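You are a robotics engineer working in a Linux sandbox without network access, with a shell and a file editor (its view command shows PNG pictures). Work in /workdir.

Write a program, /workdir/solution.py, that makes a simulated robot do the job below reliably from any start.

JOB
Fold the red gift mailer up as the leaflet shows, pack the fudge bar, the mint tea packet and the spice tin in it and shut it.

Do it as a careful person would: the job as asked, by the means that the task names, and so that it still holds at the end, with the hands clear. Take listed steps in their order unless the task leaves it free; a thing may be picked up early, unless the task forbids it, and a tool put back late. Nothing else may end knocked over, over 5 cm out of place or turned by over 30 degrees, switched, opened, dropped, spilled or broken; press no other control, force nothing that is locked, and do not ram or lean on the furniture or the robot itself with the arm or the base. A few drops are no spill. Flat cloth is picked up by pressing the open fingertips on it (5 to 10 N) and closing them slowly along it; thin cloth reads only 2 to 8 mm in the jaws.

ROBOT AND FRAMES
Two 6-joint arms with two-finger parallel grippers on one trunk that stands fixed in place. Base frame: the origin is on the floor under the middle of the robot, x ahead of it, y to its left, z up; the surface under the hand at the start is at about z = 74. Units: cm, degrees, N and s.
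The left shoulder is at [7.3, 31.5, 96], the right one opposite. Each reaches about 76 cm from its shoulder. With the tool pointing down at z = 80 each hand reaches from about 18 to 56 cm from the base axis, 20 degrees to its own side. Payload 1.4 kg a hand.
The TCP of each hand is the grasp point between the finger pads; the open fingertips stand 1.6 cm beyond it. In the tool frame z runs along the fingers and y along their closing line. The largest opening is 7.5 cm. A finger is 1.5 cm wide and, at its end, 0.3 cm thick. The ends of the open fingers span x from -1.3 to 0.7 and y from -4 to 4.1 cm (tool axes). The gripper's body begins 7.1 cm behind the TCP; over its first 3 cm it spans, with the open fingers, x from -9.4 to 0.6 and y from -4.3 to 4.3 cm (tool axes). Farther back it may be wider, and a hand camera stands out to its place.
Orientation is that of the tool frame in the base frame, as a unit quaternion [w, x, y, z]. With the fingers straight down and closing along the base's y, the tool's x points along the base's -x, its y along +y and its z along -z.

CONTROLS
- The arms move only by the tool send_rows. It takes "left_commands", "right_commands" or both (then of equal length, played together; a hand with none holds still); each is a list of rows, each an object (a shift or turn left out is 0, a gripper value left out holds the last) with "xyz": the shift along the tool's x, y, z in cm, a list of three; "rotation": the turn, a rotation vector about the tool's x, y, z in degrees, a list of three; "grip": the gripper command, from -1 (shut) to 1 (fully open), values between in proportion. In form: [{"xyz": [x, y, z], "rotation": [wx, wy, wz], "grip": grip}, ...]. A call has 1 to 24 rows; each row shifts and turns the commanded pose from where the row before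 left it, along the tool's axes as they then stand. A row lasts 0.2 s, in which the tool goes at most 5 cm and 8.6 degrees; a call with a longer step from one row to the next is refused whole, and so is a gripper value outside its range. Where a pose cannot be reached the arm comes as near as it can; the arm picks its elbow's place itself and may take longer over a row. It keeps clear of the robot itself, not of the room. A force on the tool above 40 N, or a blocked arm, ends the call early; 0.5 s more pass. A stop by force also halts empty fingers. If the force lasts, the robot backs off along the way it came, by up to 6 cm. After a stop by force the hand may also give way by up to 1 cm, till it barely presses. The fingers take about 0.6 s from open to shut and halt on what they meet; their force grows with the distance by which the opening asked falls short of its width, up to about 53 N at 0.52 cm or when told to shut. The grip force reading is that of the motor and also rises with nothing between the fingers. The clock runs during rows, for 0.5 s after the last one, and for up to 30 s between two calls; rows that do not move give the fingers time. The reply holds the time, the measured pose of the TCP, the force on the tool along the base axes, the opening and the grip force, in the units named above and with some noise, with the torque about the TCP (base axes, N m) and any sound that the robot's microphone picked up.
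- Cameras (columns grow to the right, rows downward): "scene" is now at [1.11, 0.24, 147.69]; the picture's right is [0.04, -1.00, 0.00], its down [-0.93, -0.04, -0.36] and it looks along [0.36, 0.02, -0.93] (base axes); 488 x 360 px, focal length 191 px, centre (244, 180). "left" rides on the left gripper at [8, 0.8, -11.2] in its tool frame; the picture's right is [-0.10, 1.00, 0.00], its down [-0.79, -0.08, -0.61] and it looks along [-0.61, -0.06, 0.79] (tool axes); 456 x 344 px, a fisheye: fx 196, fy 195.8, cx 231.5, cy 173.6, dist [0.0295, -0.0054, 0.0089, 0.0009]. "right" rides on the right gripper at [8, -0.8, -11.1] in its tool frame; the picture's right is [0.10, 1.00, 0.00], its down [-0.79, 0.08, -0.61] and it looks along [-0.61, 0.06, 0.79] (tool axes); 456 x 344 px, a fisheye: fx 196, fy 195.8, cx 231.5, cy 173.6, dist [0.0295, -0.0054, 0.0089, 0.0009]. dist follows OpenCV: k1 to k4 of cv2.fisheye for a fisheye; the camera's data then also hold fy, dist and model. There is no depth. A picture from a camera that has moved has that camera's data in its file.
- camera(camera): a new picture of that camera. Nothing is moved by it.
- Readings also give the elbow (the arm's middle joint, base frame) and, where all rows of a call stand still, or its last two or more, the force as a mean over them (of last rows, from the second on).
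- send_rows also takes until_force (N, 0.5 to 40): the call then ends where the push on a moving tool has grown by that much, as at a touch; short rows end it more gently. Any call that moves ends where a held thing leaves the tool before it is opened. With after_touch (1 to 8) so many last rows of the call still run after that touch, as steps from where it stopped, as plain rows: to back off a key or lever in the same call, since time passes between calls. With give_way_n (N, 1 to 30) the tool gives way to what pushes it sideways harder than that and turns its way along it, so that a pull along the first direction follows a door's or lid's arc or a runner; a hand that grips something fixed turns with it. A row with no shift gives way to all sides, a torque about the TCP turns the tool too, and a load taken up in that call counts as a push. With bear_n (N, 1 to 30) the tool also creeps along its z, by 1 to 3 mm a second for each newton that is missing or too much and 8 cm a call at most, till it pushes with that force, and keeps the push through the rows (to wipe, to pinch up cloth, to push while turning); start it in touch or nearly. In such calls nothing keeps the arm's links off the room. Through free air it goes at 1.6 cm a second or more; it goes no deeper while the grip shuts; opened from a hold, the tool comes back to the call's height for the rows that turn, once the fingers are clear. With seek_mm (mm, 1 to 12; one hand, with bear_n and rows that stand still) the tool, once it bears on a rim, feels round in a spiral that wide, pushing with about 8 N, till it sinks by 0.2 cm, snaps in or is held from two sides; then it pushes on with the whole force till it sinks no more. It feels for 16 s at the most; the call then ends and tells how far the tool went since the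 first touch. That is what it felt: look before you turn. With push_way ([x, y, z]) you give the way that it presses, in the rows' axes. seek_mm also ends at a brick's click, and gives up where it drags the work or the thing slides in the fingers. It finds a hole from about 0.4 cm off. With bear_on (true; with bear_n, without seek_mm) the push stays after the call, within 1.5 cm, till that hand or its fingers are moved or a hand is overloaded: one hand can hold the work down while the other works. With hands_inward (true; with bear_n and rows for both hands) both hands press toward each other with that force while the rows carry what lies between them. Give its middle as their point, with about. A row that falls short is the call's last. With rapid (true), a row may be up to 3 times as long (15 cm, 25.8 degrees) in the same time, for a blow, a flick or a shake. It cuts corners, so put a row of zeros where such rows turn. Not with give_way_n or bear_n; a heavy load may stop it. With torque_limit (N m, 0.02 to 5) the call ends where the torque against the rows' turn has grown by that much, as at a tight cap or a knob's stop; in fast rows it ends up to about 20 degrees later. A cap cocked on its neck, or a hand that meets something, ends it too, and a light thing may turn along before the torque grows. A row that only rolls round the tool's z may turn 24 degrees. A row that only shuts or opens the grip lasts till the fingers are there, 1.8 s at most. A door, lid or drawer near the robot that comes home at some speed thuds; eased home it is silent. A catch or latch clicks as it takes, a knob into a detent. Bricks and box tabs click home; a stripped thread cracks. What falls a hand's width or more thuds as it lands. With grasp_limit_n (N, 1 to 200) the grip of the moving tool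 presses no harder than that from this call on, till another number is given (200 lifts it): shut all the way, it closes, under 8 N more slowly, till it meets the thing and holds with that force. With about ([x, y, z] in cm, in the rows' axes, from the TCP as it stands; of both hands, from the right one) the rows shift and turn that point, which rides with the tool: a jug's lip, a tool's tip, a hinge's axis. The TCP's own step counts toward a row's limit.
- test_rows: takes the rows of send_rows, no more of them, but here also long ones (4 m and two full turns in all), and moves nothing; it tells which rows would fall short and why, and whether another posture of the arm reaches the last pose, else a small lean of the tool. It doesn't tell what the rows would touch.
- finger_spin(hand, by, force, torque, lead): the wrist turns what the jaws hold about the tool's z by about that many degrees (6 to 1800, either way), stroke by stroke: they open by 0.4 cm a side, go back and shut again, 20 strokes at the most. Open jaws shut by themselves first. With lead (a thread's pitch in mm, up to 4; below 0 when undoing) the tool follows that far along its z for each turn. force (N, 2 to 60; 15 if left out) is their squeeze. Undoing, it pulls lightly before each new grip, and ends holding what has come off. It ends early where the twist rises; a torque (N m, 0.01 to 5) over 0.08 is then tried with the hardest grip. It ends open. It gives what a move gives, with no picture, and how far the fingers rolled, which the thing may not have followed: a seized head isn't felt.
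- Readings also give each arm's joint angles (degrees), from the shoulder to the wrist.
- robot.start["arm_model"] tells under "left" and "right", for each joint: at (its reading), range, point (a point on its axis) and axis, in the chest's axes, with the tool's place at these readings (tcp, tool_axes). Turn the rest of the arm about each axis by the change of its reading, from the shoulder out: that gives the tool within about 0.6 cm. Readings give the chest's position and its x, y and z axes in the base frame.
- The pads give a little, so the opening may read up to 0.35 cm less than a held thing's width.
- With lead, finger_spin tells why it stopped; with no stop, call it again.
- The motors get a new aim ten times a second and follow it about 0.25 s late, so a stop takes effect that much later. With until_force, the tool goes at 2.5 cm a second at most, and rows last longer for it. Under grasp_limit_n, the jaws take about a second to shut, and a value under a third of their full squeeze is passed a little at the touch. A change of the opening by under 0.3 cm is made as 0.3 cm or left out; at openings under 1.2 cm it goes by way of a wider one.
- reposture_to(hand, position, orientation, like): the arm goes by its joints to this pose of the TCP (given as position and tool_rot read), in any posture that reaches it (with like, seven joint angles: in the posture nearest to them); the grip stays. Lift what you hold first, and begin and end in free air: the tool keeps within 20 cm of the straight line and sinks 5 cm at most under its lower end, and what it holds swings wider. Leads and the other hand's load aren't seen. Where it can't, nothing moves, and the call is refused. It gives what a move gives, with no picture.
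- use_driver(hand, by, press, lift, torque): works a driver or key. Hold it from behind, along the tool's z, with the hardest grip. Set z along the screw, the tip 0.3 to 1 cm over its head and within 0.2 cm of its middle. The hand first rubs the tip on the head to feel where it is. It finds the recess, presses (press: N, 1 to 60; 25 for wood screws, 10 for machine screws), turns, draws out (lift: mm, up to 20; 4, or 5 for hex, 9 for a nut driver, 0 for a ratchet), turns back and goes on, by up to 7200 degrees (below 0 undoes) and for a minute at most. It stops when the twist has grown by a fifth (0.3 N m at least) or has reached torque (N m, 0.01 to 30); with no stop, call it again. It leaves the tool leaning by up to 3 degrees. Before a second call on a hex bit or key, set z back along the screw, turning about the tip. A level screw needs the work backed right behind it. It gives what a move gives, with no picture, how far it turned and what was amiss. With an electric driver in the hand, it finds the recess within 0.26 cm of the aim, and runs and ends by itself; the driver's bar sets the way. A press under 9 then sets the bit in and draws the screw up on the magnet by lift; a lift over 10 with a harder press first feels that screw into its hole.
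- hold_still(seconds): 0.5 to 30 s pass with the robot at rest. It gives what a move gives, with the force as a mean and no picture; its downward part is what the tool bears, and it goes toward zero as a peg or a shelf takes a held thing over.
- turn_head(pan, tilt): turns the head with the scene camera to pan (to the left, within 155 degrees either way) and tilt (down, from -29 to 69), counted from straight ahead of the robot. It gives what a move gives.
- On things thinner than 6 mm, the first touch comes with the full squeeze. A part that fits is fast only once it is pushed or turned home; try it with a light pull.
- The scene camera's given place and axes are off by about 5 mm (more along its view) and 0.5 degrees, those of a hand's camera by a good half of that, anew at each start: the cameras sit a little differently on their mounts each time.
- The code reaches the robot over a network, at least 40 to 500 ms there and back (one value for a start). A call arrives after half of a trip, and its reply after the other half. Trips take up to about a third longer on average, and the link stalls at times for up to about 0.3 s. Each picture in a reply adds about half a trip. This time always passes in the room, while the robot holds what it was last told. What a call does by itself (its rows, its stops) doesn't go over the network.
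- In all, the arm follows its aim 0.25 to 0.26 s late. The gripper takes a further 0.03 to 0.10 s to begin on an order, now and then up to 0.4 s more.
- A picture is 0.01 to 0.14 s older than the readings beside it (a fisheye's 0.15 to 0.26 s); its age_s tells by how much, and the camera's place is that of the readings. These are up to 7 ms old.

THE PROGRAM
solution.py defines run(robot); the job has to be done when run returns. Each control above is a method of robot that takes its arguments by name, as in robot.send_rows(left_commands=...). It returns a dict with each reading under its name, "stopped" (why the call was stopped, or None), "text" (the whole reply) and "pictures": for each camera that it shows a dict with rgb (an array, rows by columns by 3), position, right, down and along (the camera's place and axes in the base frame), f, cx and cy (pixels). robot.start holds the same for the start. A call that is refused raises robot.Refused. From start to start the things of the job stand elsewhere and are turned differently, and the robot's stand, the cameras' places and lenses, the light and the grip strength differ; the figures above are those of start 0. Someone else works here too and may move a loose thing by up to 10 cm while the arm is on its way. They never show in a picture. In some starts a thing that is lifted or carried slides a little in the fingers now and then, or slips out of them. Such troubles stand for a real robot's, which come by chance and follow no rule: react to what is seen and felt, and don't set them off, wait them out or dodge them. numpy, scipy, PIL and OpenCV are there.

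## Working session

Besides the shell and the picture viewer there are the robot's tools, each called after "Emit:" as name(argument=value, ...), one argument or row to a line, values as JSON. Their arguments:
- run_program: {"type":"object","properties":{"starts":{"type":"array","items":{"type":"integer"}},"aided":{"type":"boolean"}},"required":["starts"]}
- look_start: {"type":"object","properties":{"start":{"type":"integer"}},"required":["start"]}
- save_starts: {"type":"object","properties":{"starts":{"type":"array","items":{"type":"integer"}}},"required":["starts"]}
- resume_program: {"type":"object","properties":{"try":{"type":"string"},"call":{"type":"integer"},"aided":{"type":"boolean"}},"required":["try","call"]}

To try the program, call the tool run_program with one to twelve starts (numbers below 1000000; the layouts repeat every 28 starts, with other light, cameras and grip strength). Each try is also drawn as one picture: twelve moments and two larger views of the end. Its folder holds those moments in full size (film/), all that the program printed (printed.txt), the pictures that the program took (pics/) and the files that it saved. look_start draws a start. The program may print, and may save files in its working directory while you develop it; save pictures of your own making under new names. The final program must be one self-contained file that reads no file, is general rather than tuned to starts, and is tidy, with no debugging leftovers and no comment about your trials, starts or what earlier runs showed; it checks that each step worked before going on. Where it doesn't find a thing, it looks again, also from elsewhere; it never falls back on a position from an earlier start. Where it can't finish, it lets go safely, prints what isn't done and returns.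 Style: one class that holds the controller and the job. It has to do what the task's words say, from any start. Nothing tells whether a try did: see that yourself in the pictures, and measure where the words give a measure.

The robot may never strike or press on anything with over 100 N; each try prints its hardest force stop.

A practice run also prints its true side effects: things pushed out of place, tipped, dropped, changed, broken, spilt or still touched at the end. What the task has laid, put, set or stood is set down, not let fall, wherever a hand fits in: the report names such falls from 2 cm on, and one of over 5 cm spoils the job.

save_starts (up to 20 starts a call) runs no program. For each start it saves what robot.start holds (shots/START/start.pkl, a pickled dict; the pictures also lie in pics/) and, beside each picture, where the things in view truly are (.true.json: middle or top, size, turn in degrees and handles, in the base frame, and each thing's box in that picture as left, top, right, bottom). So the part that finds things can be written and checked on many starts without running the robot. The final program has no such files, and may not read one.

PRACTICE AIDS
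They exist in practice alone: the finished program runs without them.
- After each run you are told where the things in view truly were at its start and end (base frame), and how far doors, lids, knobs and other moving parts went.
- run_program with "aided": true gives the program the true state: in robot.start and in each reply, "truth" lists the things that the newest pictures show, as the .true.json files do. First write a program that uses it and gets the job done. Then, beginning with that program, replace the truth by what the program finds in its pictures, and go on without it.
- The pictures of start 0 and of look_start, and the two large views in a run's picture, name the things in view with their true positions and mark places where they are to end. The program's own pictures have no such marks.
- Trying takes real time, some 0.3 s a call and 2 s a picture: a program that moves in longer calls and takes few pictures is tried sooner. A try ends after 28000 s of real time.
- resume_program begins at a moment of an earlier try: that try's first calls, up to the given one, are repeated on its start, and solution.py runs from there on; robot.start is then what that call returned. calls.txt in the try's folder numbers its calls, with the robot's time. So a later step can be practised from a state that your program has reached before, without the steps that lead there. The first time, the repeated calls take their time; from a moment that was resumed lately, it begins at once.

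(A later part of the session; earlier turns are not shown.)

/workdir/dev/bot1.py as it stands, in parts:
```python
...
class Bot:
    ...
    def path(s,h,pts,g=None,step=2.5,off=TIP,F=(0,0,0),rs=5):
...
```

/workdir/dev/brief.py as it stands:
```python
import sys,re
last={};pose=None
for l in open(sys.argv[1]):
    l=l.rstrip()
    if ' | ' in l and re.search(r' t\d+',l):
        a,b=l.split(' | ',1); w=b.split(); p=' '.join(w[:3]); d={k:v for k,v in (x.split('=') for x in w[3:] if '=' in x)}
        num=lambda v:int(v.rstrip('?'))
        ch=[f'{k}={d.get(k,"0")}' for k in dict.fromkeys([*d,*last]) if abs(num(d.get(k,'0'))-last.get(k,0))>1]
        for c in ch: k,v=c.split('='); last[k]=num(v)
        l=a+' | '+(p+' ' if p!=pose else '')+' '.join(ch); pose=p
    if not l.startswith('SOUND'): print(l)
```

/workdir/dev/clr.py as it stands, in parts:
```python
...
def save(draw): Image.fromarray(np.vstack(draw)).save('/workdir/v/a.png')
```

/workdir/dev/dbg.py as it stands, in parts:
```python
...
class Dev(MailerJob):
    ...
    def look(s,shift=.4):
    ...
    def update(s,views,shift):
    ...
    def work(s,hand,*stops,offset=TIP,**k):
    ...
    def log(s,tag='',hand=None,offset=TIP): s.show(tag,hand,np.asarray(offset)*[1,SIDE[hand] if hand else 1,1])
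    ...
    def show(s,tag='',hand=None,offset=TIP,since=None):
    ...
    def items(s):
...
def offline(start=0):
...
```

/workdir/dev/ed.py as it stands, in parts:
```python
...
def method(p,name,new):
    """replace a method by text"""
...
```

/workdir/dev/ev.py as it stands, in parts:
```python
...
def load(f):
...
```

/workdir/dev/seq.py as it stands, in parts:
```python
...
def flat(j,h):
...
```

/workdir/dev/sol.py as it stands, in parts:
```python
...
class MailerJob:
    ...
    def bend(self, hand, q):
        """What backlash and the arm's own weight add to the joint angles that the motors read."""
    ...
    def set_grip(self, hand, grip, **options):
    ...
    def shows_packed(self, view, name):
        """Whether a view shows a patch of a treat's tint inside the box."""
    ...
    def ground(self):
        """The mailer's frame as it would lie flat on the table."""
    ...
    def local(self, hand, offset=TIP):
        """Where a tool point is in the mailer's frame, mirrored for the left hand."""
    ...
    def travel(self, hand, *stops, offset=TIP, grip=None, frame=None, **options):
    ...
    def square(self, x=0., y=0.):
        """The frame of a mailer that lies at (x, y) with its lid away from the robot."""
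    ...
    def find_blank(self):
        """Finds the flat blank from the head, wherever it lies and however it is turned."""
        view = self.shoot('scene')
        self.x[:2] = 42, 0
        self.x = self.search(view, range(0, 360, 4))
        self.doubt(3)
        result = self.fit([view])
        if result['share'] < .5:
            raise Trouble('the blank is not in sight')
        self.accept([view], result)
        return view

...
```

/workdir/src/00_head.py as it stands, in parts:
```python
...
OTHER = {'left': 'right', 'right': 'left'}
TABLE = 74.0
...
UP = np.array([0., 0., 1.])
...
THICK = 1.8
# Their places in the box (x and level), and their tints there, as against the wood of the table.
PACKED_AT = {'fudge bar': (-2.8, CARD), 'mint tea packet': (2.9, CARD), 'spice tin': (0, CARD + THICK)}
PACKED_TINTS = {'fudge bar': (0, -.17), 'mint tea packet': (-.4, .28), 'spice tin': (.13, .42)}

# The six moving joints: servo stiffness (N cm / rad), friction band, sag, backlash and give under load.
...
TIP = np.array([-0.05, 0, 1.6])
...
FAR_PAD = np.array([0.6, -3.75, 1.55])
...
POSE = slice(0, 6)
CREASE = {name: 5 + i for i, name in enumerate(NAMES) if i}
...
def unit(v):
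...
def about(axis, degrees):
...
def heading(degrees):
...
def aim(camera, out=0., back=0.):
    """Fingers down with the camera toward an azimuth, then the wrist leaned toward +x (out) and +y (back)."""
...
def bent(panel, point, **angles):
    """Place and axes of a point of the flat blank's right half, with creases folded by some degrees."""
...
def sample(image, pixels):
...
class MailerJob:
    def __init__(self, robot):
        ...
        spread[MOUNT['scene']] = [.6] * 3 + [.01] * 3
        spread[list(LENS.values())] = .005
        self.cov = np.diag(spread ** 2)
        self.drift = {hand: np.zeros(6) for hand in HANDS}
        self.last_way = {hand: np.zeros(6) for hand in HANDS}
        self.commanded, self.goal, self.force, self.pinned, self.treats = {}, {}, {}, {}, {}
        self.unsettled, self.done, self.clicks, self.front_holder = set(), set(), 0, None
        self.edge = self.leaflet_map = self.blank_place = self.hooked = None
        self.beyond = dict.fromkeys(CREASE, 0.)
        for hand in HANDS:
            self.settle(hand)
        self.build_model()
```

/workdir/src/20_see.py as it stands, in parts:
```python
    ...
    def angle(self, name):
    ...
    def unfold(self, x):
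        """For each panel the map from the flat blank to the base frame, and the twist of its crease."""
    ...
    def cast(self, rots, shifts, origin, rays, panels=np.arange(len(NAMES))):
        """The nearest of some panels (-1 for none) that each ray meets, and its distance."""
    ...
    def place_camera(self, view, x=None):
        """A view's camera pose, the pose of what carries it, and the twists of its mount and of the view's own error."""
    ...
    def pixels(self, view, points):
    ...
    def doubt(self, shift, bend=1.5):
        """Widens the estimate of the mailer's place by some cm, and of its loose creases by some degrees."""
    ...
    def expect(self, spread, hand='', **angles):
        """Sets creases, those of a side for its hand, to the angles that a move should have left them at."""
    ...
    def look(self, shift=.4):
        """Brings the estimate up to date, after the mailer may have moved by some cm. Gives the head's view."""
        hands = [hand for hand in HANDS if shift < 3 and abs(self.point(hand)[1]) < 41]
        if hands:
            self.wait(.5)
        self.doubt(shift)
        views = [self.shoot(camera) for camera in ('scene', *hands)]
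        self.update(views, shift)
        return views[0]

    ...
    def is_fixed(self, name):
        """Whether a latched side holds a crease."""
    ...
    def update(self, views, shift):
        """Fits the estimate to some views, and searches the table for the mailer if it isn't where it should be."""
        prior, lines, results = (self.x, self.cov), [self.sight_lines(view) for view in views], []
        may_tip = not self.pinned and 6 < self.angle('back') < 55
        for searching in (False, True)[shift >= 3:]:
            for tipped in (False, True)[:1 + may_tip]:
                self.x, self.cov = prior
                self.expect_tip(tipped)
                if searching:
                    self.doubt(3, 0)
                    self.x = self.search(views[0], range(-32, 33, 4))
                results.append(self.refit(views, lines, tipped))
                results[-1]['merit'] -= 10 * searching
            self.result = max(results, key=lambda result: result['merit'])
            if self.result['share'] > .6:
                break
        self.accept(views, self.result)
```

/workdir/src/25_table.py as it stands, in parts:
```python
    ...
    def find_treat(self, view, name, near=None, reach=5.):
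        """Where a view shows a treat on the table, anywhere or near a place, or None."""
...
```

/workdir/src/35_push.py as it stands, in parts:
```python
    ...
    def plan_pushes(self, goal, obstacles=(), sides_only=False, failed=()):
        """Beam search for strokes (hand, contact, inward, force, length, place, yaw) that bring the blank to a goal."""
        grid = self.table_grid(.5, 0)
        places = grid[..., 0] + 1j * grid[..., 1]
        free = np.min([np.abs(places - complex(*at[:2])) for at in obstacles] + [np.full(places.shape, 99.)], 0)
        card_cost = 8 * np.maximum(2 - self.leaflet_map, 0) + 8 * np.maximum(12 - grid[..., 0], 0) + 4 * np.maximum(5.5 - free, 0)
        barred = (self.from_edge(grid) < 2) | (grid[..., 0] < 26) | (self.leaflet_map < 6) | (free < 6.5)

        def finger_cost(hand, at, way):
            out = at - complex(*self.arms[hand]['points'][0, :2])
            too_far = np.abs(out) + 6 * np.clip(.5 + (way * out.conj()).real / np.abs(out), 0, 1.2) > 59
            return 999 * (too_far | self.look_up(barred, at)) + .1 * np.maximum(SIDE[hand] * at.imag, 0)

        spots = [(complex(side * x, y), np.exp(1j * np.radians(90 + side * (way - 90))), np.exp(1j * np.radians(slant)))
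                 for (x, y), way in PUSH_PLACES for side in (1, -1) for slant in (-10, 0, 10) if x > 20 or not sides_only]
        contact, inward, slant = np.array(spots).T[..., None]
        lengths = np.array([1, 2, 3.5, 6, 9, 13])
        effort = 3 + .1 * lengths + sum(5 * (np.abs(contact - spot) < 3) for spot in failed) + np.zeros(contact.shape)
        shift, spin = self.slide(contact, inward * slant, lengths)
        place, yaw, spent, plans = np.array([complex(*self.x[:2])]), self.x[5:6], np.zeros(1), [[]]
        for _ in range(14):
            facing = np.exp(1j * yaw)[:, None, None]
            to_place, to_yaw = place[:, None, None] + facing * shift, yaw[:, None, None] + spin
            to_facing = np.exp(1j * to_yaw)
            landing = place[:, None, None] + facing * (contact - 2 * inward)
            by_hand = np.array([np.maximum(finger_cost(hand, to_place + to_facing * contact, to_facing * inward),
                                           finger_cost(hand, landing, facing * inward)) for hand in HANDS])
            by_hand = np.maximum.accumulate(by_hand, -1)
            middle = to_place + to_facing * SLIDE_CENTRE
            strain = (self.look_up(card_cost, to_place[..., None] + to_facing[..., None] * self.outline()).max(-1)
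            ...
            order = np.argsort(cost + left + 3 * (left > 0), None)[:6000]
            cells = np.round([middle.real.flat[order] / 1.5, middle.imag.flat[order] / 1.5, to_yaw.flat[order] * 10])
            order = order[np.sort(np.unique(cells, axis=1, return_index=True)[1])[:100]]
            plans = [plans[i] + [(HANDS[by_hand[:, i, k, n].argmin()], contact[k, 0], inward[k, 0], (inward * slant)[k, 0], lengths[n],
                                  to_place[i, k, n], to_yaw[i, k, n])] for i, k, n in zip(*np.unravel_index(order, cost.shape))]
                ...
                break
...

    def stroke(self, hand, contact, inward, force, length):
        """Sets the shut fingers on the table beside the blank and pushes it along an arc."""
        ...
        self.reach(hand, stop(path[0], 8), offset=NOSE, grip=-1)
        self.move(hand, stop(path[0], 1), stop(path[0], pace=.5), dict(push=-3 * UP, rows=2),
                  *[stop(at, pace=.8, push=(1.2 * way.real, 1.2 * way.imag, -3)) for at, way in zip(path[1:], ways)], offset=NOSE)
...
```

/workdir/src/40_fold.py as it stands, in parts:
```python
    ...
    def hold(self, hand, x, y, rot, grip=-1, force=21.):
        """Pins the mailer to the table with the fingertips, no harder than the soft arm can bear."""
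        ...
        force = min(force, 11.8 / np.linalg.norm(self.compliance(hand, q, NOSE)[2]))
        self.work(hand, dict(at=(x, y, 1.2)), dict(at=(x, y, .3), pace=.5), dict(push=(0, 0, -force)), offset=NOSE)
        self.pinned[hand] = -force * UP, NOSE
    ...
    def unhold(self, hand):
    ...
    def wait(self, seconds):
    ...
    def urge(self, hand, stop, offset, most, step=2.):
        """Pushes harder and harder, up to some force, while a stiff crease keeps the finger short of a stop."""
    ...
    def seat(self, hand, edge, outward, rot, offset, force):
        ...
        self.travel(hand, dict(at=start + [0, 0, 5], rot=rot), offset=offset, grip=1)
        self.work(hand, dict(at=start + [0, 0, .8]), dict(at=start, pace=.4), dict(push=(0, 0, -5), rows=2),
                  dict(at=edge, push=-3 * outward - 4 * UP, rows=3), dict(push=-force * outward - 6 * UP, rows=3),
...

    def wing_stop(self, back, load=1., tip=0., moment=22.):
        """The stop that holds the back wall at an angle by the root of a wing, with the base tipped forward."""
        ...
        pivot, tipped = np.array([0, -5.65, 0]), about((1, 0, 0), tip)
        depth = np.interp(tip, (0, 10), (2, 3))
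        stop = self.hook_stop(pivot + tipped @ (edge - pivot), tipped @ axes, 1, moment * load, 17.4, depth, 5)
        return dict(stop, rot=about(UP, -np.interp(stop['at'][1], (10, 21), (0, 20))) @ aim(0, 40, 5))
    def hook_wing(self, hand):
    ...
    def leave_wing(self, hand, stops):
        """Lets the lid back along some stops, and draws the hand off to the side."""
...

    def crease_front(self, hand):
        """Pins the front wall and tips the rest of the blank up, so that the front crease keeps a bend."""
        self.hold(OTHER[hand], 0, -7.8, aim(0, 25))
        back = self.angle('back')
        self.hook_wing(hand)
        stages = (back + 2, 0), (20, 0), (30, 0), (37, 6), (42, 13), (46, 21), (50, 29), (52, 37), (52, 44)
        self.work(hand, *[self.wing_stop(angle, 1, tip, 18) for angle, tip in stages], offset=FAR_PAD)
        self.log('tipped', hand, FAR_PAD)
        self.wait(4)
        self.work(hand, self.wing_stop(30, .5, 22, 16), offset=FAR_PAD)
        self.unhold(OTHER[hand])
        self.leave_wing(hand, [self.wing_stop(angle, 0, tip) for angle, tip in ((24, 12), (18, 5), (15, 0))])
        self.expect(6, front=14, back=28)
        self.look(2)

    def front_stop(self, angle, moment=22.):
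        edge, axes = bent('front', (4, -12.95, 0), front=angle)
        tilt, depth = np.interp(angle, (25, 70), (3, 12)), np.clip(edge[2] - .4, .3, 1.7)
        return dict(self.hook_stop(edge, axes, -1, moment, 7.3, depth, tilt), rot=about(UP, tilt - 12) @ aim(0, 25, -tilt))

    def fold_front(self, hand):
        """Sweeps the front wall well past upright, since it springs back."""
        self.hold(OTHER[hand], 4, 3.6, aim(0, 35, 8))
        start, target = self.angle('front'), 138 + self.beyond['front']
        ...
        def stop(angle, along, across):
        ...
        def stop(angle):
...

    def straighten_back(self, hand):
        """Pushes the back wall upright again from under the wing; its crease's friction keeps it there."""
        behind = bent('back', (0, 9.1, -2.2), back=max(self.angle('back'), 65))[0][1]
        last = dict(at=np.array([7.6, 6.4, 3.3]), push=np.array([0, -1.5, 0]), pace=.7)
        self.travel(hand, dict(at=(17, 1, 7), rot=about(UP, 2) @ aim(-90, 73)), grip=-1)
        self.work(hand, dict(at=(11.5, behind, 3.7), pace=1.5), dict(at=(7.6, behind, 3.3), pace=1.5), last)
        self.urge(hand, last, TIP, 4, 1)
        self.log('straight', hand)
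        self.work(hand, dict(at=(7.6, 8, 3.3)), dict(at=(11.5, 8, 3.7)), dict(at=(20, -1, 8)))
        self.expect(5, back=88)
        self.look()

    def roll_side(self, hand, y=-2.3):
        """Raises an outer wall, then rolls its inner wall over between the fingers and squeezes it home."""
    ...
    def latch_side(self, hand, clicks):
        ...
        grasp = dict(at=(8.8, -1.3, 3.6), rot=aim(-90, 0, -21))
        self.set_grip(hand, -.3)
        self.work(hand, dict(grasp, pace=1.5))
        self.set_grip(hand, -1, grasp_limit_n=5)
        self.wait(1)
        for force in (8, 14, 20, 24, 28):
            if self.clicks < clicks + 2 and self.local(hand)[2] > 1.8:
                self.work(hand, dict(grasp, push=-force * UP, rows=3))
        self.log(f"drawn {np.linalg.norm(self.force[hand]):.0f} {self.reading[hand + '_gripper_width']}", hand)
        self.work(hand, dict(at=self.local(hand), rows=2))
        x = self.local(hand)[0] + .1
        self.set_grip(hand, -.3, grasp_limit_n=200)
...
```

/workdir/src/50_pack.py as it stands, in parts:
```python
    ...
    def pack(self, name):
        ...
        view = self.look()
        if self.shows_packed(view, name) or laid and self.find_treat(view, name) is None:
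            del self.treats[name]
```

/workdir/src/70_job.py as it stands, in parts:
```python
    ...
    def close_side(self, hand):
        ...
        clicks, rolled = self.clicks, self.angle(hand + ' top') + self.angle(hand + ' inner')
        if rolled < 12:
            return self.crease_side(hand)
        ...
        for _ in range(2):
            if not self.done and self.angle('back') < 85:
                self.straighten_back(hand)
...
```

```bash
cd /workdir; cat > show.sh <<'EOF'
#!/bin/bash
# usage: show.sh RUNDIR [first-call last-call]
python3 /workdir/dev/brief.py /workdir/runs/$1/out.txt | grep -v "${X:-^==\|seen\|gripped\| set d\|plan\|pushed\|L align\|more d}" | awk -v a=${2:-0} -v b=${3:-9999} '{n=($1~/^[0-9]+$/)?$1:($2~/^[0-9]+$/?$2:n)} n>=a&&n<=b' | cut -c1-${W:-150}
EOF
chmod +x show.sh; ./show.sh 090_start2 90 | grep -v 'L hold' | tail -32; ./show.sh 090_start22 60 | grep -v 'L hold'
```

```text
103 L place_blank<raise_front [] | 
224 L insist<insist [tip4 front-8 back+8 lid-9] | 
224 >> the front wall is not up | 
237 L place_blank<raise_front [tip4 front-8 back+8 lid-9] | 
368 L insist<insist [tip4 front-8 back+9 lid-10] | front=11 back=-9 lid=9
368 >> the front wall is not up | 
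381 L place_blank<raise_front [tip4 front-8 back+9 lid-10] | 
STOP 436 stopped in row 6 (right hand): the force on the tool passed its limit at 40 N (the readings are from after the stop); the commanded pose is n
436 TROUBLE stopped in row 6 (right hand): the force on the tool passed its limit at 40 N (the readings are from after the stop); the commanded pose i
442 L insist<insist [tip4 front-8 back+11 lid-11 rfe-4] | 31.8,1.5,74.2 -94 t0 front=11 back=-10 lid=10 flap=3?
442 >> the front wall is not up | 
ABORT the front wall is not up
68 L place_blank<raise_front [] | 
83 hold 21 d 0.1,-2.6,0.3 at -0.0,-3.1,0.4 F 0,-1,25 | 
85 seated d -10.2,22.7,0.0 at -9.9,22.3,-0.4 F -2,15,-3 | 
87 lifted d -10.2,16.9,12.9 at -10.0,15.0,12.0 F 0,10,-0 | back=3
93 L crease_back<raise_front [] | 
94 >> the front wall is not up | 38.2,1.4,74.4 -87 t3 
100 hold 21 d 0.2,-2.7,0.3 at 0.8,-3.3,0.3 F 1,-3,27 | 
102 seated d -10.2,22.7,0.0 at -10.1,22.3,-0.1 F -3,10,-3 | 
104 lifted d -10.2,16.9,12.9 at -10.3,16.6,12.4 F -0,11,-0 | back=43 lid=11 lw=7
110 L crease_back<raise_front [] | back=13 lid=-2 lw=0
111 >> the front wall is not up | 38.5,1.6,75.4 -87 t12 lid=0
117 hold 21 d 0.0,-7.8,0.3 at 0.9,-8.8,0.3 F 4,-3,27 | 
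121 tipped d -9.9,0.2,22.0 at -10.3,0.1,21.8 F 1,8,2 | 37.3,1.5,77.4 -87 t35 front=35 back=64 lid=8 lw=4 lo=2 ro=2
129 L crease_front<raise_front [] | 37.5,1.1,76.8 -84 t27 front=16 back=27 lid=0 lw=0 lo=0 ro=0
129 >> the front wall is not up | 
135 hold 21 d 4.0,4.5,0.3 at 4.5,4.6,0.3 F 1,-1,24 | 
138 over d -4.0,-1.6,4.0 at -4.0,-1.4,4.2 F -4,-9,7 | 37.0,1.1,74.1 -85 t0 front=137 lfe=-3 rfe=-3
139 held d -4.0,-1.6,4.0 at -4.0,-1.3,4.1 F -4,-7,6 | front=139 lfe=-7 rfe=-7
144 L fold_front<raise_front [] | 37.0,1.1,74.2 -85 t0 front=82 lfe=0 rfe=0
145 >> the back wall is not up | 37.7,1.2,76.9 -85 t28 
151 hold 26 d 20.6,-0.1,0.3 at 20.8,-0.8,0.2 F 1,1,29 | back=25 lid=2
155 swept d -9.9,-4.8,11.1 at -10.3,-5.4,10.7 F 1,7,0 | back=133 lid=6 lw=3
157 slid d -7.0,1.8,4.8 at -7.6,0.2,5.1 F -2,-5,9 | 37.1,1.2,74.1 -85 t0 back=142 lid=2 lbe=-10 rbe=-10 lw=0
158 over d -7.0,0.4,3.1 at -7.8,-0.0,4.6 F -8,2,20 | back=146 lbe=-18 rbe=-18
162 urged 10 d -7.0,0.4,3.1 at -7.9,-0.7,3.5 F -7,1,19 | front=67 back=155 lid=-2 lbe=-49 rbe=-49
164 back d -11.0,3.5,5.8 at -10.4,4.1,6.2 F 2,6,-3 | 37.1,1.1,74.2 -85 t0 back=117 lbe=-21 rbe=-42 ro=-2 lid=0
169 L fold_back<raise_rear [] | 37.1,1.2,74.2 -85 t0 back=99 lbe=-33 ro=0
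170 >> the right back ear is not in | 37.1,1.1,74.1 -85 t0 
175 L take_front<fold_ear [] | front=65
181 L take_front<fold_ear [] | 36.9,1.1,74.2 -85 t0 front=87 back=96 rbe=-44?
181 front held 0.22 d -3.3,-6.0,4.2 at -3.4,-5.9,4.0 F -1,-3,17 | 
187 L lean_back<fold_ear [0.2,-0.4,-0.9 rbe-4] | back=81 lbe=-36? rbe=-42
191 over d 5.7,3.6,1.8 at 5.6,3.6,1.7 F 3,-3,5 | back=83 rbe=156
192 held d 5.7,3.6,1.8 at 5.6,3.7,1.7 F 3,-4,4 | rbe=158
197 L fold_ear<step2 [0.2,-0.4,-0.7] | lbe=-33 rbe=93
197 >> the right front ear is not in | 
201 over d 5.7,-3.4,1.6 at 5.6,-3.5,1.3 F 2,5,-5 | rfe=158
202 held d 5.7,-3.4,1.6 at 5.5,-3.5,1.4 F 0,5,-4 | 
207 L fold_ear<step2 [0.3,-0.4,-0.8 lbe-4] | rfe=94
207 >> the right side is not latched | 
209 seated d 24.2,-3.0,0.0 at 24.2,-3.6,0.3 F 8,-4,4 | 
210 lifted d 21.1,-3.0,6.1 at 21.8,-3.7,6.2 F 4,5,1 | rt=15 ri=34
217 L crease_side<close_side [0.3,-0.4,-0.8 lbe-5] | rt=2 ri=14
217 >> the right side is not latched | 
219 straight d 7.6,6.4,3.3 at 7.5,6.2,3.3 F 3,7,-4 | back=92
224 L straighten_back<close_side [0.2,-0.4,-1.0 lbe-5] | 
226 under d 19.0,-2.3,1.1 at 19.1,-2.5,1.0 F 3,4,-4 | ro=8 rt=11 ri=27
227 up d 10.0,-2.3,6.6 at 11.1,-1.9,5.8 F 9,7,0 | 37.1,1.3,74.2 -84 t1 ro=70 rt=-8 ri=0
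227 TROUBLE the right hand is caught | 
236 L insist<insist [0.3,-0.5,-0.5 ro-4 ri+8] | 37.1,1.3,74.1 -84 t0 front=82 ro=33 ri=6 rt=0
236 >> the right side is not latched | back=90 lid=2
240 L take_front<close_side [0.2,-0.3,-0.7 lbe-4 ro-5 rt+5 ri+5] | rbe=90? ro=36 rt=-5 lid=0
247 L take_front<close_side [0.3,-0.5,-0.8 lbe-4] | 37.9,1.7,74.1 -87 t0 front=87 rbe=93 ro=33 ri=11? rt=0
247 front held 0.22 d -3.0,-6.1,4.2 at -3.5,-5.9,3.8 F -0,-2,14 | 
249 seated d 24.2,-3.0,0.0 at 22.9,-2.9,0.3 F 7,-4,6 | ro=41 rt=11 ri=50
250 lifted d 21.1,-3.0,6.1 at 20.2,-3.2,5.9 F 0,7,-2 | 37.9,1.2,74.2 -88 t0 back=84 ro=68 rt=7 ri=35
257 L crease_side<close_side [0.4,-0.4,-0.7 lbe-4 rt-5] | 37.9,1.3,74.2 -88 t0 ro=33
257 >> the right side is not latched | 
259 under d 19.0,-2.3,1.1 at 18.9,-2.7,1.3 F 2,4,-4 | 
260 up d 10.0,-2.3,6.6 at 9.7,-2.4,6.8 F 2,4,-4 | ro=88
261 8 2.97 d 9.3,-2.3,9.6 at 9.2,-2.3,9.4 F 0,-1,-5 | 
262 35 3.56 d 8.3,-2.3,9.5 at 7.7,-2.5,9.4 F 3,3,-2 | ro=91 rt=12 ri=49
263 55 3.56 d 7.7,-2.3,9.0 at 7.4,-2.6,8.9 F 3,2,0 | rt=17 ri=65
264 75 3.59 d 7.3,-2.3,8.4 at 6.9,-2.9,8.1 F -0,0,0 | rt=21 ri=84
265 100 2.73 d 7.0,-2.3,7.5 at 7.2,-3.0,6.8 F 3,-2,4 | rbe=91 ro=88 rt=19 ri=115
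266 120 3.05 d 6.7,-2.3,6.5 at 6.8,-3.0,6.1 F 4,-4,2 | rfe=92 rbe=89 rt=17 ri=120
267 135 3.35 d 6.1,-2.3,5.1 at 6.0,-2.9,4.9 F 4,-4,3 | ri=127
268 150 3.38 d 6.3,-2.3,3.7 at 6.2,-2.6,3.8 F 3,-3,3 | ro=90 rt=15 ri=135
271 squeezed 0.86 d 8.6,-1.3,1.1 at 8.8,-1.5,1.4 F -5,3,-1 | 37.9,1.3,74.1 -88 t0 rfe=90 rt=58 ri=121
280 drawn 28 0.92 d 8.8,-1.3,3.6 at 9.0,-2.3,1.6 F -4,4,10 | lid=-2 rt=61 ri=119
287 L latch_side<close_side [0.3,-0.5,-0.6 lbe-5 rfe+5 rt+30 ri-21] | 37.9,1.3,74.2 -88 t0 ro=52 rt=34 ri=78 lid=0
287 >> the right side is not latched | 
ABORT the right side is not latched
```

```bash
cd /workdir; export X='^==\|gripped\| set d\|plan\|pushed\|L align\|more d\|L hold\|hold 2\|seated\|held d\|^[0-9]* [0-9]* [0-9.]* d \|seen \['; ./show.sh 090_start4 290 | cut -c1-130 | tail -62
```

```text
300 squeezed 0.88 d -8.6,-1.3,1.1 at -8.6,-1.2,1.3 F 5,4,-0 | lfe=90 lt=69 li=111
309 drawn 28 0.9 d -8.8,-1.3,3.6 at -8.6,-2.1,2.8 F 1,-1,20 | lt=73 li=107
316 L latch_side<close_side [0.1,0.5,0.2 lt-13 li+11] | 39.9,-0.2,74.2 -94 t0 flap=-2? lbe=94? lt=77 li=102
316 >> the left side is not latched | 
NOTE 325 heard click, click
325 drawn 24 0.9 d -8.8,-1.3,3.6 at -8.9,-2.1,2.8 F 1,-2,23 | 39.9,-0.2,74.1 -94 t0 lbe=90 lt=80 li=100
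332 L latch_side<close_side [0.0,0.5,0.3] | 39.9,-0.2,74.2 -94 t0 
332 >> the right back ear is not in | 
340 L take_front<fold_ear [0.1,0.4,0.3] | 39.9,-0.2,74.1 -94 t0 rfe=-4? rbe=-36? flap=0
346 L take_front<fold_ear [] | 40.0,-0.3,74.1 -94 t0 front=91 rbe=-34 rfe=0
346 front held 0.22 d -3.5,-5.8,4.2 at -3.4,-5.6,4.1 F -0,-1,14 | 
352 L lean_back<fold_ear [] | flap=-2?
356 over d 5.7,3.3,1.5 at 5.6,3.5,1.2 F 4,-3,5 | rbe=149
362 L fold_ear<step2 [rbe+8] | rbe=89
362 >> the right front ear is not in | 
366 over d 5.7,-3.3,1.4 at 5.7,-3.3,1.2 F 1,5,-6 | rfe=155
372 L fold_ear<step2 [-0.1,0.4,0.4 rbe+9] | rfe=92
372 >> the right side is not latched | 
375 lifted d 21.1,-3.0,6.1 at 21.5,-3.0,6.2 F 3,6,2 | 40.0,-0.3,74.1 -93 t0 rt=16 ri=34
382 L crease_side<close_side [-0.1,0.4,0.6 rbe+9] | rt=4 ri=16
382 >> the right side is not latched | 
384 opened d 12.7,7.5,13.5 at 12.5,7.4,13.4 F 0,-8,1 | back=86 lid=-5 rw=-15
389 L open_wing<close_side [-0.2,0.3,0.5] | back=88 lid=-2 rbe=97? rw=-2
391 under d 19.0,-2.3,1.1 at 19.0,-2.1,1.1 F 2,4,-3 | 40.1,-0.2,74.1 -93 t0 rbe=89 ro=7 rt=11 ri=26
392 up d 10.0,-2.3,6.6 at 9.6,-1.9,7.0 F 2,4,-4 | lid=-5 ro=84 rt=4 ri=16
403 squeezed 0.88 d 8.6,-1.3,1.1 at 8.3,-1.1,1.3 F -4,3,-1 | 40.1,-0.1,74.1 -93 t0 rfe=90 rt=71 ri=109
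NOTE 412 heard click, click
412 drawn 28 0.9 d 8.8,-1.3,3.6 at 8.5,-1.9,3.3 F -1,0,23 | 40.1,-0.2,74.1 -93 t0 back=90 lid=-3 rt=80 ri=100
419 L latch_side<close_side [-0.1,0.4,0.5] | lid=0 flap=0
419 >> the tuck flap is not bent | 
422 flap held 0.22 d 3.5,6.0,21.4 at 3.1,6.3,21.6 F 3,-6,1 | lid=-2 flap=8
423 bent d 3.5,11.7,14.8 at 3.1,12.0,15.2 F -1,2,7 | back=87 lid=-49 flap=123
431 L bend_flap<step2 [] | back=89 lid=-27 flap=72
435 >> the fudge bar is not packed | 40.4,-0.3,74.1 -93 t0 back=86 lid=-19
STOP 449 stopped in row 13 (left hand): the held thing left the tool; the commanded pose is now the measured one
449 stopped in row 13 (left hand): the held thing left the tool; the commanded pose is now the measured one | 
453 >> the fudge bar is not packed | back=86 lid=-19
470 L pack<step2 [0.1,0.4,0.4] | 
472 laid d -2.8,0.5,0.6 at -2.9,0.3,0.8 F 0,-1,7 | 
476 L pack<step2 [0.2,0.4,0.3 back+5 lid-9] | back=86 lid=-19 flap=74?
476 >> the mint tea packet is not packed | 
493 L pack<step2 [0.1,0.4,0.3] | back=89 lid=-27 flap=72
495 laid d 2.9,0.5,0.6 at 2.7,0.4,0.9 F 2,-1,7 | 
499 L pack<step2 [0.2,0.4,0.4 back+5 lid-9] | back=86 lid=-19
499 >> the spice tin is not packed | 
516 L pack<step2 [0.2,0.5,0.1] | 
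518 laid d 0.0,0.5,2.4 at -0.9,0.4,3.0 F -0,-2,6 | 
522 L pack<step2 [0.2,0.4,0.4 back+5 lid-10] | back=86 lid=-19
522 >> the spice tin is not packed | 
576 TROUBLE the spice tin cannot be moved aside | 42.7,-2.3,74.1 -109 t0 back=87 lid=-22
577 L insist<insist [0.1,0.4,0.2 back+5 lid-5] | flap=54?
577 >> the spice tin is not packed | 
631 TROUBLE the spice tin cannot be moved aside | 43.3,-2.3,74.1 -111 t0 lid=-23
632 L insist<insist [0.2,0.4,0.1] | 
632 >> the spice tin is not packed | 
ABORT the spice tin is not packed
```

```bash
cd /workdir; ./show.sh 090_start23 445 2>/dev/null | grep -v '^==\|gripped\| set d' | cut -c1-130 | tail -32; X=zzz ./show.sh 090_start2 103 160 | cut -c1-130 | head -24
```

```text
452 drawn 28 0.92 d 8.8,-1.3,3.6 at 8.6,-1.9,3.2 F -1,0,22 | rt=78 ri=102
NOTE 453 heard click, click
459 L latch_side<close_side [] | rt=80 ri=99 lid=0 flap=0
459 >> the tuck flap is not bent | 
462 flap held 0.23 d 3.5,5.9,21.4 at 3.3,5.9,21.5 F 2,-3,1 | 39.4,0.0,74.1 -89 t0 lid=-2 flap=8
463 bent d 3.5,11.7,14.8 at 3.3,12.0,14.9 F -1,1,7 | lid=-50 flap=124
471 L bend_flap<step2 [flap+6] | 39.4,0.0,74.2 -89 t0 lid=-28 flap=72
475 >> the fudge bar is not packed | 39.9,0.1,74.1 -89 t0 back=85 lid=-18
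492 L pack<step2 [flap+4] | 
494 laid d -2.8,0.5,0.6 at -2.6,0.5,0.7 F 1,-3,7 | 40.0,0.1,74.1 -89 t0 
498 L pack<step2 [back+5 lid-7] | front=89? back=86 lid=-21 flap=76?
498 >> the mint tea packet is not packed | 
515 L pack<step2 [] | 
517 laid d 2.9,0.5,0.6 at 3.0,0.4,0.8 F 3,0,8 | 
521 L pack<step2 [back+5 lid-9] | front=89? back=86 lid=-19 flap=75?
521 >> the mint tea packet is not packed | 
575 TROUBLE the mint tea packet cannot be moved aside | back=87 lid=-21
576 L insist<insist [back+4 lid-5] | flap=55?
576 >> the mint tea packet is not packed | 
630 TROUBLE the mint tea packet cannot be moved aside | 38.1,11.5,74.1 -101 t0 
631 L insist<insist [flap-5] | rw=-2?
631 >> the mint tea packet is not packed | 
ABORT the mint tea packet is not packed
103 L place_blank<raise_front [] | 
103 plan 14 [43.8  6.6] left -14.1+8.6j 3.5 to 32.3+7.2j 278 | 
105 pushed 262 -0.13 d -11.1,8.0,0.0 at -10.9,8.2,-0.0 F -5,-4,4 | 32.5,7.3,74.2 -85 t0 
107 L align<align [] | 32.5,7.2,74.2 -85 t0 
108 plan 14 [43.5  6.6] right 21.5+5.2j 1.0 to 32.2+7.4j 273 | 
110 pushed 30 -0.27 d 21.5,4.7,-0.0 at 21.7,5.7,0.2 F 1,6,-1 | 
111 more d 21.6,3.7,-0.0 at 21.6,4.5,0.2 F 1,6,-0 | 32.1,7.5,74.2 -87 t0 
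113 L align<align [] | 
114 plan 14 [43.4  6.6] left -14.3+19.5j 1.0 to 32.0+7.1j 271 | 
116 pushed -94 0.01 d -13.9,19.8,0.0 at -14.0,19.7,-0.1 F -6,-12,5 | 32.1,7.0,74.2 -89 t0 
118 L align<align [] | 
118 plan 14 [43.4  6.6] left -24.2+0.0j 1.0 to 32.3+6.1j 271 | 
120 pushed 266 -0.15 d -23.7,-0.0,-0.0 at -24.0,-0.1,0.1 F -5,-4,4 | 32.2,6.2,74.2 -89 t0 
122 L align<align [] | 32.2,6.1,74.2 -89 t0 
122 plan 14 [43.4  6.6] left -14.1+8.6j 1.0 to 32.4+5.4j 270 | 
124 pushed -94 -0.06 d -13.6,9.0,0.0 at -13.9,8.9,-0.1 F -5,-5,4 | 32.3,5.5,74.2 -90 t0 
126 L align<align [] | 32.3,5.4,74.2 -90 t0 
126 plan 14 [43.4  6.6] left -21.5+5.2j 1.0 to 32.0+5.2j 271 | 
128 pushed 0 -0.27 d -21.4,4.7,-0.0 at -21.6,5.0,0.1 F -2,5,-1 | 32.2,5.3,74.2 -90 t0 
130 L align<align [] | 32.1,5.3,74.2 -90 t0 
130 plan 14 [43.4  6.6] left -24.2+0.0j 1.0 to 32.3+4.4j 271 | 
132 pushed 266 -0.14 d -23.7,-0.0,-0.0 at -24.0,-0.1,0.0 F -4,-3,6 | 32.2,4.6,74.2 -89 t0 
134 L align<align [] | 32.2,4.6,74.1 -89 t0 
134 plan 14 [43.4  6.6] left -21.5+5.2j 1.0 to 31.9+4.4j 273 | 
```

```bash
cd /workdir; sed -n 159,162p runs/090_start1/calls.txt | cut -c1-300; X=zzz ./show.sh 090_start2 425 437 | cut -c1-140; unset X; ./show.sh 090_start23 200 452 | grep -v '^[0-9]* [0-9]* [0-9.]* d \|hold 2\|L hold\|seated\|held d\|L take\|front held\|>> .*ear\|over d' | cut -c1-125 | tail -48
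```

```text
159 286.5 s send_rows
160 287.4 s send_rows
161 289.2 s send_rows
162 292.1 s send_rows
426 pushed -94 -0.04 d -13.6,9.0,-0.0 at -13.7,9.0,-0.1 F -6,-7,4 | 31.9,1.2,74.2 -93 t0 front=0 back=0 lid=0
428 L align<align [] | rfe=-3?
429 plan 14 [43.4  6.6] right 24.2+2.7j 1.0 to 31.9+2.1j 266 | front=-9 back=8 lid=-8 rfe=0
431 pushed -266 -0.14 d 23.9,2.0,-0.0 at 25.4,1.7,0.2 F 5,3,5 | front=0 back=0 lid=0
432 more d 23.3,1.4,-0.0 at 24.9,1.5,0.2 F 4,4,5 | 
434 L align<align [] | flap=3?
434 plan 14 [43.4  6.6] right 21.5+5.2j 1.0 to 31.7+1.6j 265 | 
STOP 436 stopped in row 6 (right hand): the force on the tool passed its limit at 40 N (the readings are from after the stop); the commanded
436 TROUBLE stopped in row 6 (right hand): the force on the tool passed its limit at 40 N (the readings are from after the stop); the comman
202 L crease_back<raise_front [] | back=13 lid=-2 ri=2? rw=0
203 >> the front wall is not up | 36.9,-0.9,75.3 -91 t12 ri=0
213 tipped d 9.9,0.3,22.0 at 10.1,-0.1,21.7 F -0,7,1 | 35.9,-0.9,77.2 -91 t32 front=32 back=68 lid=8 lo=2 rw=3 ro=2
221 L crease_front<raise_front [-0.3,0.3,-0.4] | 35.6,-0.7,76.9 -94 t28 front=13 back=29 ri=2? lid=0 rw=0 lo=0 ro=0
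221 >> the front wall is not up | lid=6
239 L fold_front<raise_front [] | front=84 ri=0 lfe=0 rfe=0
240 >> the back wall is not up | 35.7,-0.7,77.0 -93 t30 
250 swept d 9.9,-4.8,11.2 at 10.2,-5.2,11.1 F -1,6,1 | back=132 lid=6 rw=3
252 slid d 7.0,1.8,4.8 at 7.6,-0.2,5.2 F 5,-4,9 | 35.0,-0.7,74.1 -93 t0 back=141 lid=3 lbe=-9 rbe=-9 rw=0
257 urged 10 d 7.0,0.4,3.1 at 7.7,-1.1,3.7 F 6,3,19 | front=69 back=154 lid=-2 rbe=-47
259 back d 11.0,3.5,5.8 at 10.2,4.0,6.3 F -3,6,-3 | 35.0,-0.7,74.2 -93 t0 front=66 back=114 lbe=-42 lo=-2 rbe=-21 lid=0
264 L fold_back<raise_rear [-0.3,0.2,-0.2] | back=98 lid=2 rbe=-33 lo=0
283 L lean_back<fold_ear [] | back=81
293 L fold_ear<step2 [lbe+4] | lbe=92
303 L fold_ear<step2 [lbe+5] | lfe=94
303 >> the left side is not latched | 
306 lifted d -21.1,-3.0,6.1 at -21.0,-3.3,6.0 F -1,4,1 | 39.1,0.4,74.1 -89 t0 lt=14 li=43
313 L crease_side<close_side [lbe+6] | li=22 lt=0
313 >> the left side is not latched | 
315 straight d -7.6,6.4,3.3 at -7.5,6.4,3.3 F -3,7,-4 | 39.1,0.4,74.2 -89 t0 back=92
320 L straighten_back<close_side [lbe+7] | rbe=-35?
322 under d -19.0,-2.3,1.1 at -19.1,-2.5,1.0 F -4,3,-3 | 39.1,0.4,74.1 -89 t0 lo=6 lt=7 li=34 rbe=-33
323 up d -10.0,-2.3,6.6 at -11.1,-1.7,5.8 F -9,5,-0 | 39.3,0.1,74.2 -90 t1 lo=70 lt=-8 li=-2
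323 TROUBLE the left hand is caught | 
332 L insist<insist [lo-4 li+7] | 39.1,0.2,74.1 -90 t0 front=85 back=90 lid=3 lbe=99? lo=33 li=8 lt=0
332 >> the left side is not latched | 
344 under d -19.0,-2.3,1.1 at -18.7,-2.6,1.0 F -3,3,-4 | li=8
345 up d -10.0,-2.3,6.6 at -9.6,-2.3,6.9 F -2,4,-2 | 39.3,0.2,74.2 -90 t0 lo=87
356 squeezed 0.86 d -8.6,-1.3,1.1 at -8.7,-1.2,1.2 F 4,4,-1 | 39.3,0.1,74.2 -90 t0 lfe=90 lbe=90 lt=69 li=111
365 drawn 28 0.92 d -8.8,-1.3,3.6 at -9.1,-1.6,3.2 F 1,0,23 | 39.3,0.1,74.1 -90 t0 lt=80 li=100
NOTE 366 heard click, click
372 L latch_side<close_side [] | 39.3,0.1,74.2 -90 t0 
392 L lean_back<fold_ear [] | back=90 flap=-2?
402 L fold_ear<step2 [-0.3,-0.0,-0.2 rbe+7] | rbe=91
412 L fold_ear<step2 [rbe+9] | rfe=91
412 >> the right side is not latched | 
415 lifted d 21.1,-3.0,6.1 at 21.4,-3.0,6.4 F 4,5,2 | rt=15 ri=35
422 L crease_side<close_side [rbe+9] | rt=3 ri=16
422 >> the right side is not latched | ro=6 rt=-12
424 opened d 12.7,7.4,13.5 at 12.6,7.3,13.5 F -2,-8,1 | back=86 lid=-5 rw=-16 ro=0
429 L open_wing<close_side [-0.3,-0.1,-0.1 ro-4 rt+8] | back=88 lid=-2 rbe=99? rw=-3 ro=4 rt=-8
431 under d 19.0,-2.3,1.1 at 18.9,-2.5,1.1 F 3,2,-5 | rbe=91 ro=7 rt=11 ri=28
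432 up d 10.0,-2.3,6.6 at 9.6,-2.3,6.9 F 2,6,-3 | 39.3,0.0,74.2 -89 t0 ro=86 rt=4 ri=17
443 squeezed 0.86 d 8.6,-1.3,1.1 at 8.4,-1.0,1.5 F -4,4,-1 | rt=70 ri=110
452 drawn 28 0.92 d 8.8,-1.3,3.6 at 8.6,-1.9,3.2 F -1,0,22 | rt=78 ri=102
```

```bash
cd /workdir/dev; cat > d1.py <<'EOF'
from ev import *
ims=[]
for f in ('090_start4/l476','090_start4/l499','090_start4/l522','090_start23/l498','090_start23/l521'):
    j,d,views=load(f'/workdir/runs/{f}.pkl'); v=views[0]; j.update(views,.4)
    o,B=j.ground(); c=j.pixels(v,o+B@[0,2,4]).astype(int)
    ims.append(cv2.resize(v['rgb'][c[1]-40:c[1]+40,c[0]-40:c[0]+40],None,fx=3.5,fy=3.5,interpolation=cv2.INTER_CUBIC))
    for n,(x,l) in PACKED_AT.items():
        px=j.pixels(v,o+np.array([[x+a,1.5+b,l+1.8] for a in(-1,0,1) for b in (0,1,2)])@B.T)
        print(f,n[:5],np.median(sample(v['warm'],px)).round(2),np.median(sample(v['yellow'],px)).round(2),j.shows_packed(v,n),end=' | ')
    print()
Image.fromarray(np.hstack(ims)).save('/tmp/a.png')
EOF
python3 d1.py | sed 's/090_start[0-9]*\/l[0-9]* \(mint\|spice\)/\1/g'
```

```text
090_start4/l476 fudge -0.07 -0.17 True | mint  0.73 -0.23 False | spice 0.69 -0.2 False | 
090_start4/l499 fudge -0.07 -0.16 True | mint  -0.3 0.07 True | spice 0.34 -0.17 False | 
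090_start4/l522 fudge 0.15 0.07 True | mint  -0.21 0.06 True | spice 0.31 0.12 False | 
090_start23/l498 fudge -0.06 -0.14 True | mint  0.89 -0.25 False | spice 0.81 -0.23 False | 
090_start23/l521 fudge -0.04 -0.15 True | mint  -0.33 0.11 False | spice 0.47 -0.16 False | 
```

View /tmp/a.png

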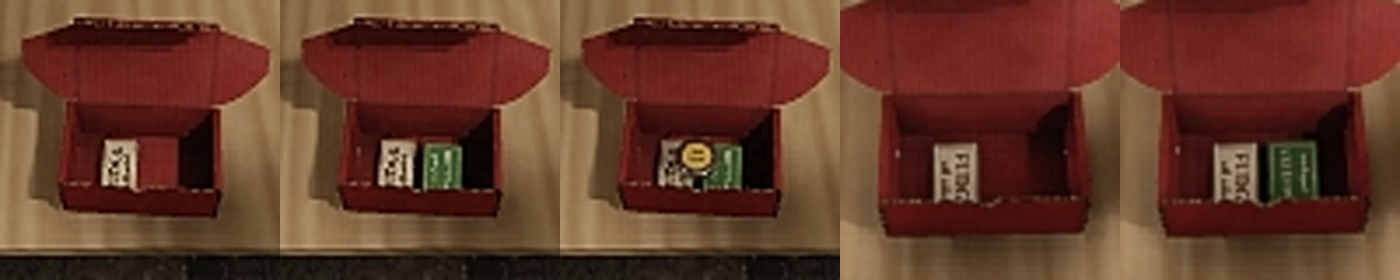

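```bash
cd /workdir; cat > /tmp/e2.py <<'EOF'
import sys; sys.path.insert(0,'/workdir/dev'); from ed import *
method('src/20_see.py','doubt','''    def doubt(self, shift, bend=0.):
        """Widens the estimate of the mailer's place by some cm, and of its bent, loose creases by some degrees."""
        self.cov[POSE, POSE] += np.diag(np.square([shift, shift, 0, 0, 0, shift / 12]))
        for name, i in CREASE.items():
            self.cov[i, i] += np.radians(.05 + np.clip(abs(self.angle(name)) / 3, 0, bend) * (not self.is_fixed(name))) ** 2
''')
sub('src/20_see.py',"self.doubt(3, 0)","self.doubt(3)","        self.doubt(shift)\n","        self.doubt(shift, 1.5 if hands else .5)\n","6 < self.angle('back') < 55","1.5 < self.angle('back') < 55")
sub('src/40_fold.py',"dict(at=(x, y, 1.2)), dict(at=(x, y, .3), pace=.5)","dict(at=(x, y, 2.3)), dict(at=(x, y, .3), pace=.5)",
"dict(at=start + [0, 0, .8]), dict(at=start, pace=.4)","dict(at=start + [0, 0, 1.6]), dict(at=start, pace=.4)")
sub('src/35_push.py',"stop(path[0], 1), stop(path[0], pace=.5)","stop(path[0], 2), stop(path[0], pace=.5)")
method('src/40_fold.py','crease_front','''    def crease_front(self, hand):
        """Pins the front wall and lifts the rest of the blank by a wing, so that the front crease keeps a bend."""
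        def lifted(angle, radius, pull):
            outward, onward = heading(angle)[[2, 0, 1]], heading(angle + 90)[[2, 0, 1]]
            return dict(at=[9.9, -5.65, 0] + radius * outward, push=pull * (outward + .5 * onward), pace=1)

        self.hold(OTHER[hand], 0, -7.8, aim(0, 25))
        back, shut = self.angle('back'), FAR_PAD * [1, .02, 1]
        self.hook_wing(hand)
        stops = [self.wing_stop(angle, 1, tip, 18, 3) for angle, tip in ((back + 2, 0), (20, 0), (30, 0), (42, 1), (52, 2), (62, 3))]
        self.work(hand, *stops, dict(stops[-1], pad=shut), offset=FAR_PAD)
        self.set_grip(hand, -1, grasp_limit_n=30)
        self.log(f"wing held {self.reading[hand + '_gripper_width']}", hand, shut)
        self.work(hand, lifted(52, 22.8, 2), lifted(62, 23.6, 2.5), lifted(73, 24, 2.5), offset=shut)
        self.log('tipped', hand, shut)
        self.wait(4)
        self.work(hand, lifted(58, 23.6, 1), offset=shut)
        self.unhold(OTHER[hand])
        self.work(hand, dict(lifted(54, 23.6, 0), pad=FAR_PAD), offset=shut, grasp_limit_n=200)
        self.leave_wing(hand, [self.wing_stop(angle, 0, tip) for angle, tip in ((30, 22), (24, 12), (18, 5), (15, 0))])
        self.expect(8, front=20, back=22)
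        self.look(2)
''')
sub('src/40_fold.py',"def wing_stop(self, back, load=1., tip=0., moment=22.):","def wing_stop(self, back, load=1., tip=0., moment=22., depth=2.):","        depth = np.interp(tip, (0, 10), (2, 3))\n","")
method('src/40_fold.py','straighten_back','''    def straighten_back(self, hand):
        """Pushes the back wall nearly upright again from under the wing; its crease's friction keeps it there."""
        behind = bent('back', (0, 9.1, -2.2), back=max(self.angle('back'), 65))[0][1]
        last = dict(at=np.array([7.6, 6.7 - np.radians(self.beyond['upright']) * 3.3, 3.3]), push=np.array([0, -1.5, 0]), pace=.7)
        self.travel(hand, dict(at=(17, 1, 7), rot=about(UP, 2) @ aim(-90, 73)), grip=-1)
        self.work(hand, dict(at=(11.5, behind, 3.7), pace=1.5), dict(at=(7.6, behind, 3.3), pace=1.5), last)
        self.urge(hand, last, TIP, 4, 1)
        self.log('straight', hand)
        self.work(hand, dict(at=(7.6, 8, 3.3)), dict(at=(11.5, 8, 3.7)), dict(at=(20, -1, 8)))
        self.expect(5, back=87)
        self.look()
        self.beyond['upright'] += np.clip(87 - self.angle('back'), -4, 4)
''')
sub('src/00_head.py',"self.beyond = dict.fromkeys(CREASE, 0.)","self.beyond = dict.fromkeys([*CREASE, 'upright'], 0.)",
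'''# Their places in the box (x and level), and their tints there, as against the wood of the table.
''','''# Their places in the box: x and level.
''','''PACKED_TINTS = {'fudge bar': (0, -.17), 'mint tea packet': (-.4, .28), 'spice tin': (.13, .42)}
''','')
sub('src/40_fold.py','''        self.set_grip(hand, -.3)
        self.work(hand, dict(grasp, pace=1.5))
        self.set_grip(hand, -1, grasp_limit_n=5)
        self.wait(1)
        for force in (8, 14, 20, 24, 28):
            if self.clicks < clicks + 2 and self.local(hand)[2] > 1.8:
                self.work(hand, dict(grasp, push=-force * UP, rows=3))
        self.log(f"drawn {np.linalg.norm(self.force[hand]):.0f} {self.reading[hand + '_gripper_width']}", hand)
        self.work(hand, dict(at=self.local(hand), rows=2))
''','''        squeeze = 5
        for _ in range(3):
            self.set_grip(hand, -.45)
            self.work(hand, dict(grasp, pace=1.5))
            self.set_grip(hand, -1, grasp_limit_n=squeeze)
            self.wait(1)
            self.log(f"pinch {squeeze} {self.reading[hand + '_finger_force']}", hand)
            for force in (8, 14, 20, 24, 28, 32):
                if self.clicks < clicks + 2 and self.local(hand)[2] > 2:
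                    self.work(hand, dict(grasp, push=-force * UP, rows=3))
            self.log(f"drawn {np.linalg.norm(self.force[hand]):.0f} {self.reading[hand + '_gripper_width']} {self.reading[hand + '_finger_force']}", hand)
            squeeze += 3 * (self.local(hand)[2] <= 2)
            self.work(hand, dict(at=self.local(hand), rows=2))
            if self.clicks > clicks:
                break
''')
sub('src/70_job.py',"if rolled < 12:","if rolled + self.angle(hand + ' outer') < 12:","self.angle('back') < 85:","self.angle('back') < 84.5:")
method('src/25_table.py','shows_packed','''    def in_box(self, view, place):
        """Whether a treat that a view shows at a place lies in the box, in truth."""
        at = self.place_camera(view)[0]
        return self.cast(*self.unfold(self.x)[:2], at, unit([[*place[:2], TABLE + THICK] - at]))[0][0] >= 0
''')
sub('src/50_pack.py','''        if self.shows_packed(view, name) or laid and self.find_treat(view, name) is None:
''','''        place = self.find_treat(view, name)
        if laid if place is None else self.in_box(view, place):
''')
sub('src/35_push.py',"(grid[..., 0] < 26)","(grid[..., 0] < 23)","np.zeros(1), [[]]\n","np.zeros(1), [[]]\n        visited = np.zeros(0)\n",
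'''            cells = np.round([middle.real.flat[order] / 1.5, middle.imag.flat[order] / 1.5, to_yaw.flat[order] * 10])
            order = order[np.sort(np.unique(cells, axis=1, return_index=True)[1])[:100]]
''','''            cells = np.round(middle / 1.5) + 1000 * np.round(to_yaw * 10)
            order = order[~np.isin(cells.flat[order], visited) | (left.flat[order] == 0)]
            order = order[np.sort(np.unique(cells.flat[order], return_index=True)[1])[:100]]
            visited = np.r_[visited, cells.flat[order]]
''',"[:6000]","[:20000]")
EOF
python3 /tmp/e2.py; bash dev/build.sh; cd dev; cat > d2.py <<'EOF'
from dbg import *
j=offline(2); j.play=lambda *a,**k:None
class D(Exception): pass
for y in (-30,-22,-15,-8,-2):
  row=[]
  for x in (22,23,24,25,26):
    s=''
    for ahead in (-60,-30,0,30,60):
        j.x[:]=0; c=complex(x,y); w=np.exp(1j*np.radians(ahead)); j.x[:2]=(c+8*w).real,(c+8*w).imag; j.x[5]=np.radians(ahead-90)
        def reach(*a,**k): raise D()
        j.reach=reach
        try: j.stroke('right',-6j,1j,1j,5); s+='.'
        except D: s+='Y'
    row.append(s)
  print(y,row)
EOF
python3 d2.py
```

```text
Traceback (most recent call last):
  File "/workdir/dev/d2.py", line 12, in <module>
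    try: j.stroke('right',-6j,1j,1j,5); s+='.'
         ~~~~~~~~^^^^^^^^^^^^^^^^^^^^^
  File "/workdir/dev/sol.py", line 1070, in stroke
    shift, spin = self.slide(contact, force, np.linspace(0, length, 2 + int(length / 3)))
                  ~~~~~~~~~~^^^^^^^^^^^^^^^^^^^^^^^^^^^^^^^^^^^^^^^^^^^^^^^^^^^^^^^^^^^^^
  File "/workdir/dev/sol.py", line 1013, in slide
    spin = ((contact - SLIDE_CENTRE).conj() * force).imag / SLIDE_RADIUS ** 2
            ^^^^^^^^^^^^^^^^^^^^^^^^^^^^^
AttributeError: 'complex' object has no attribute 'conj'
```

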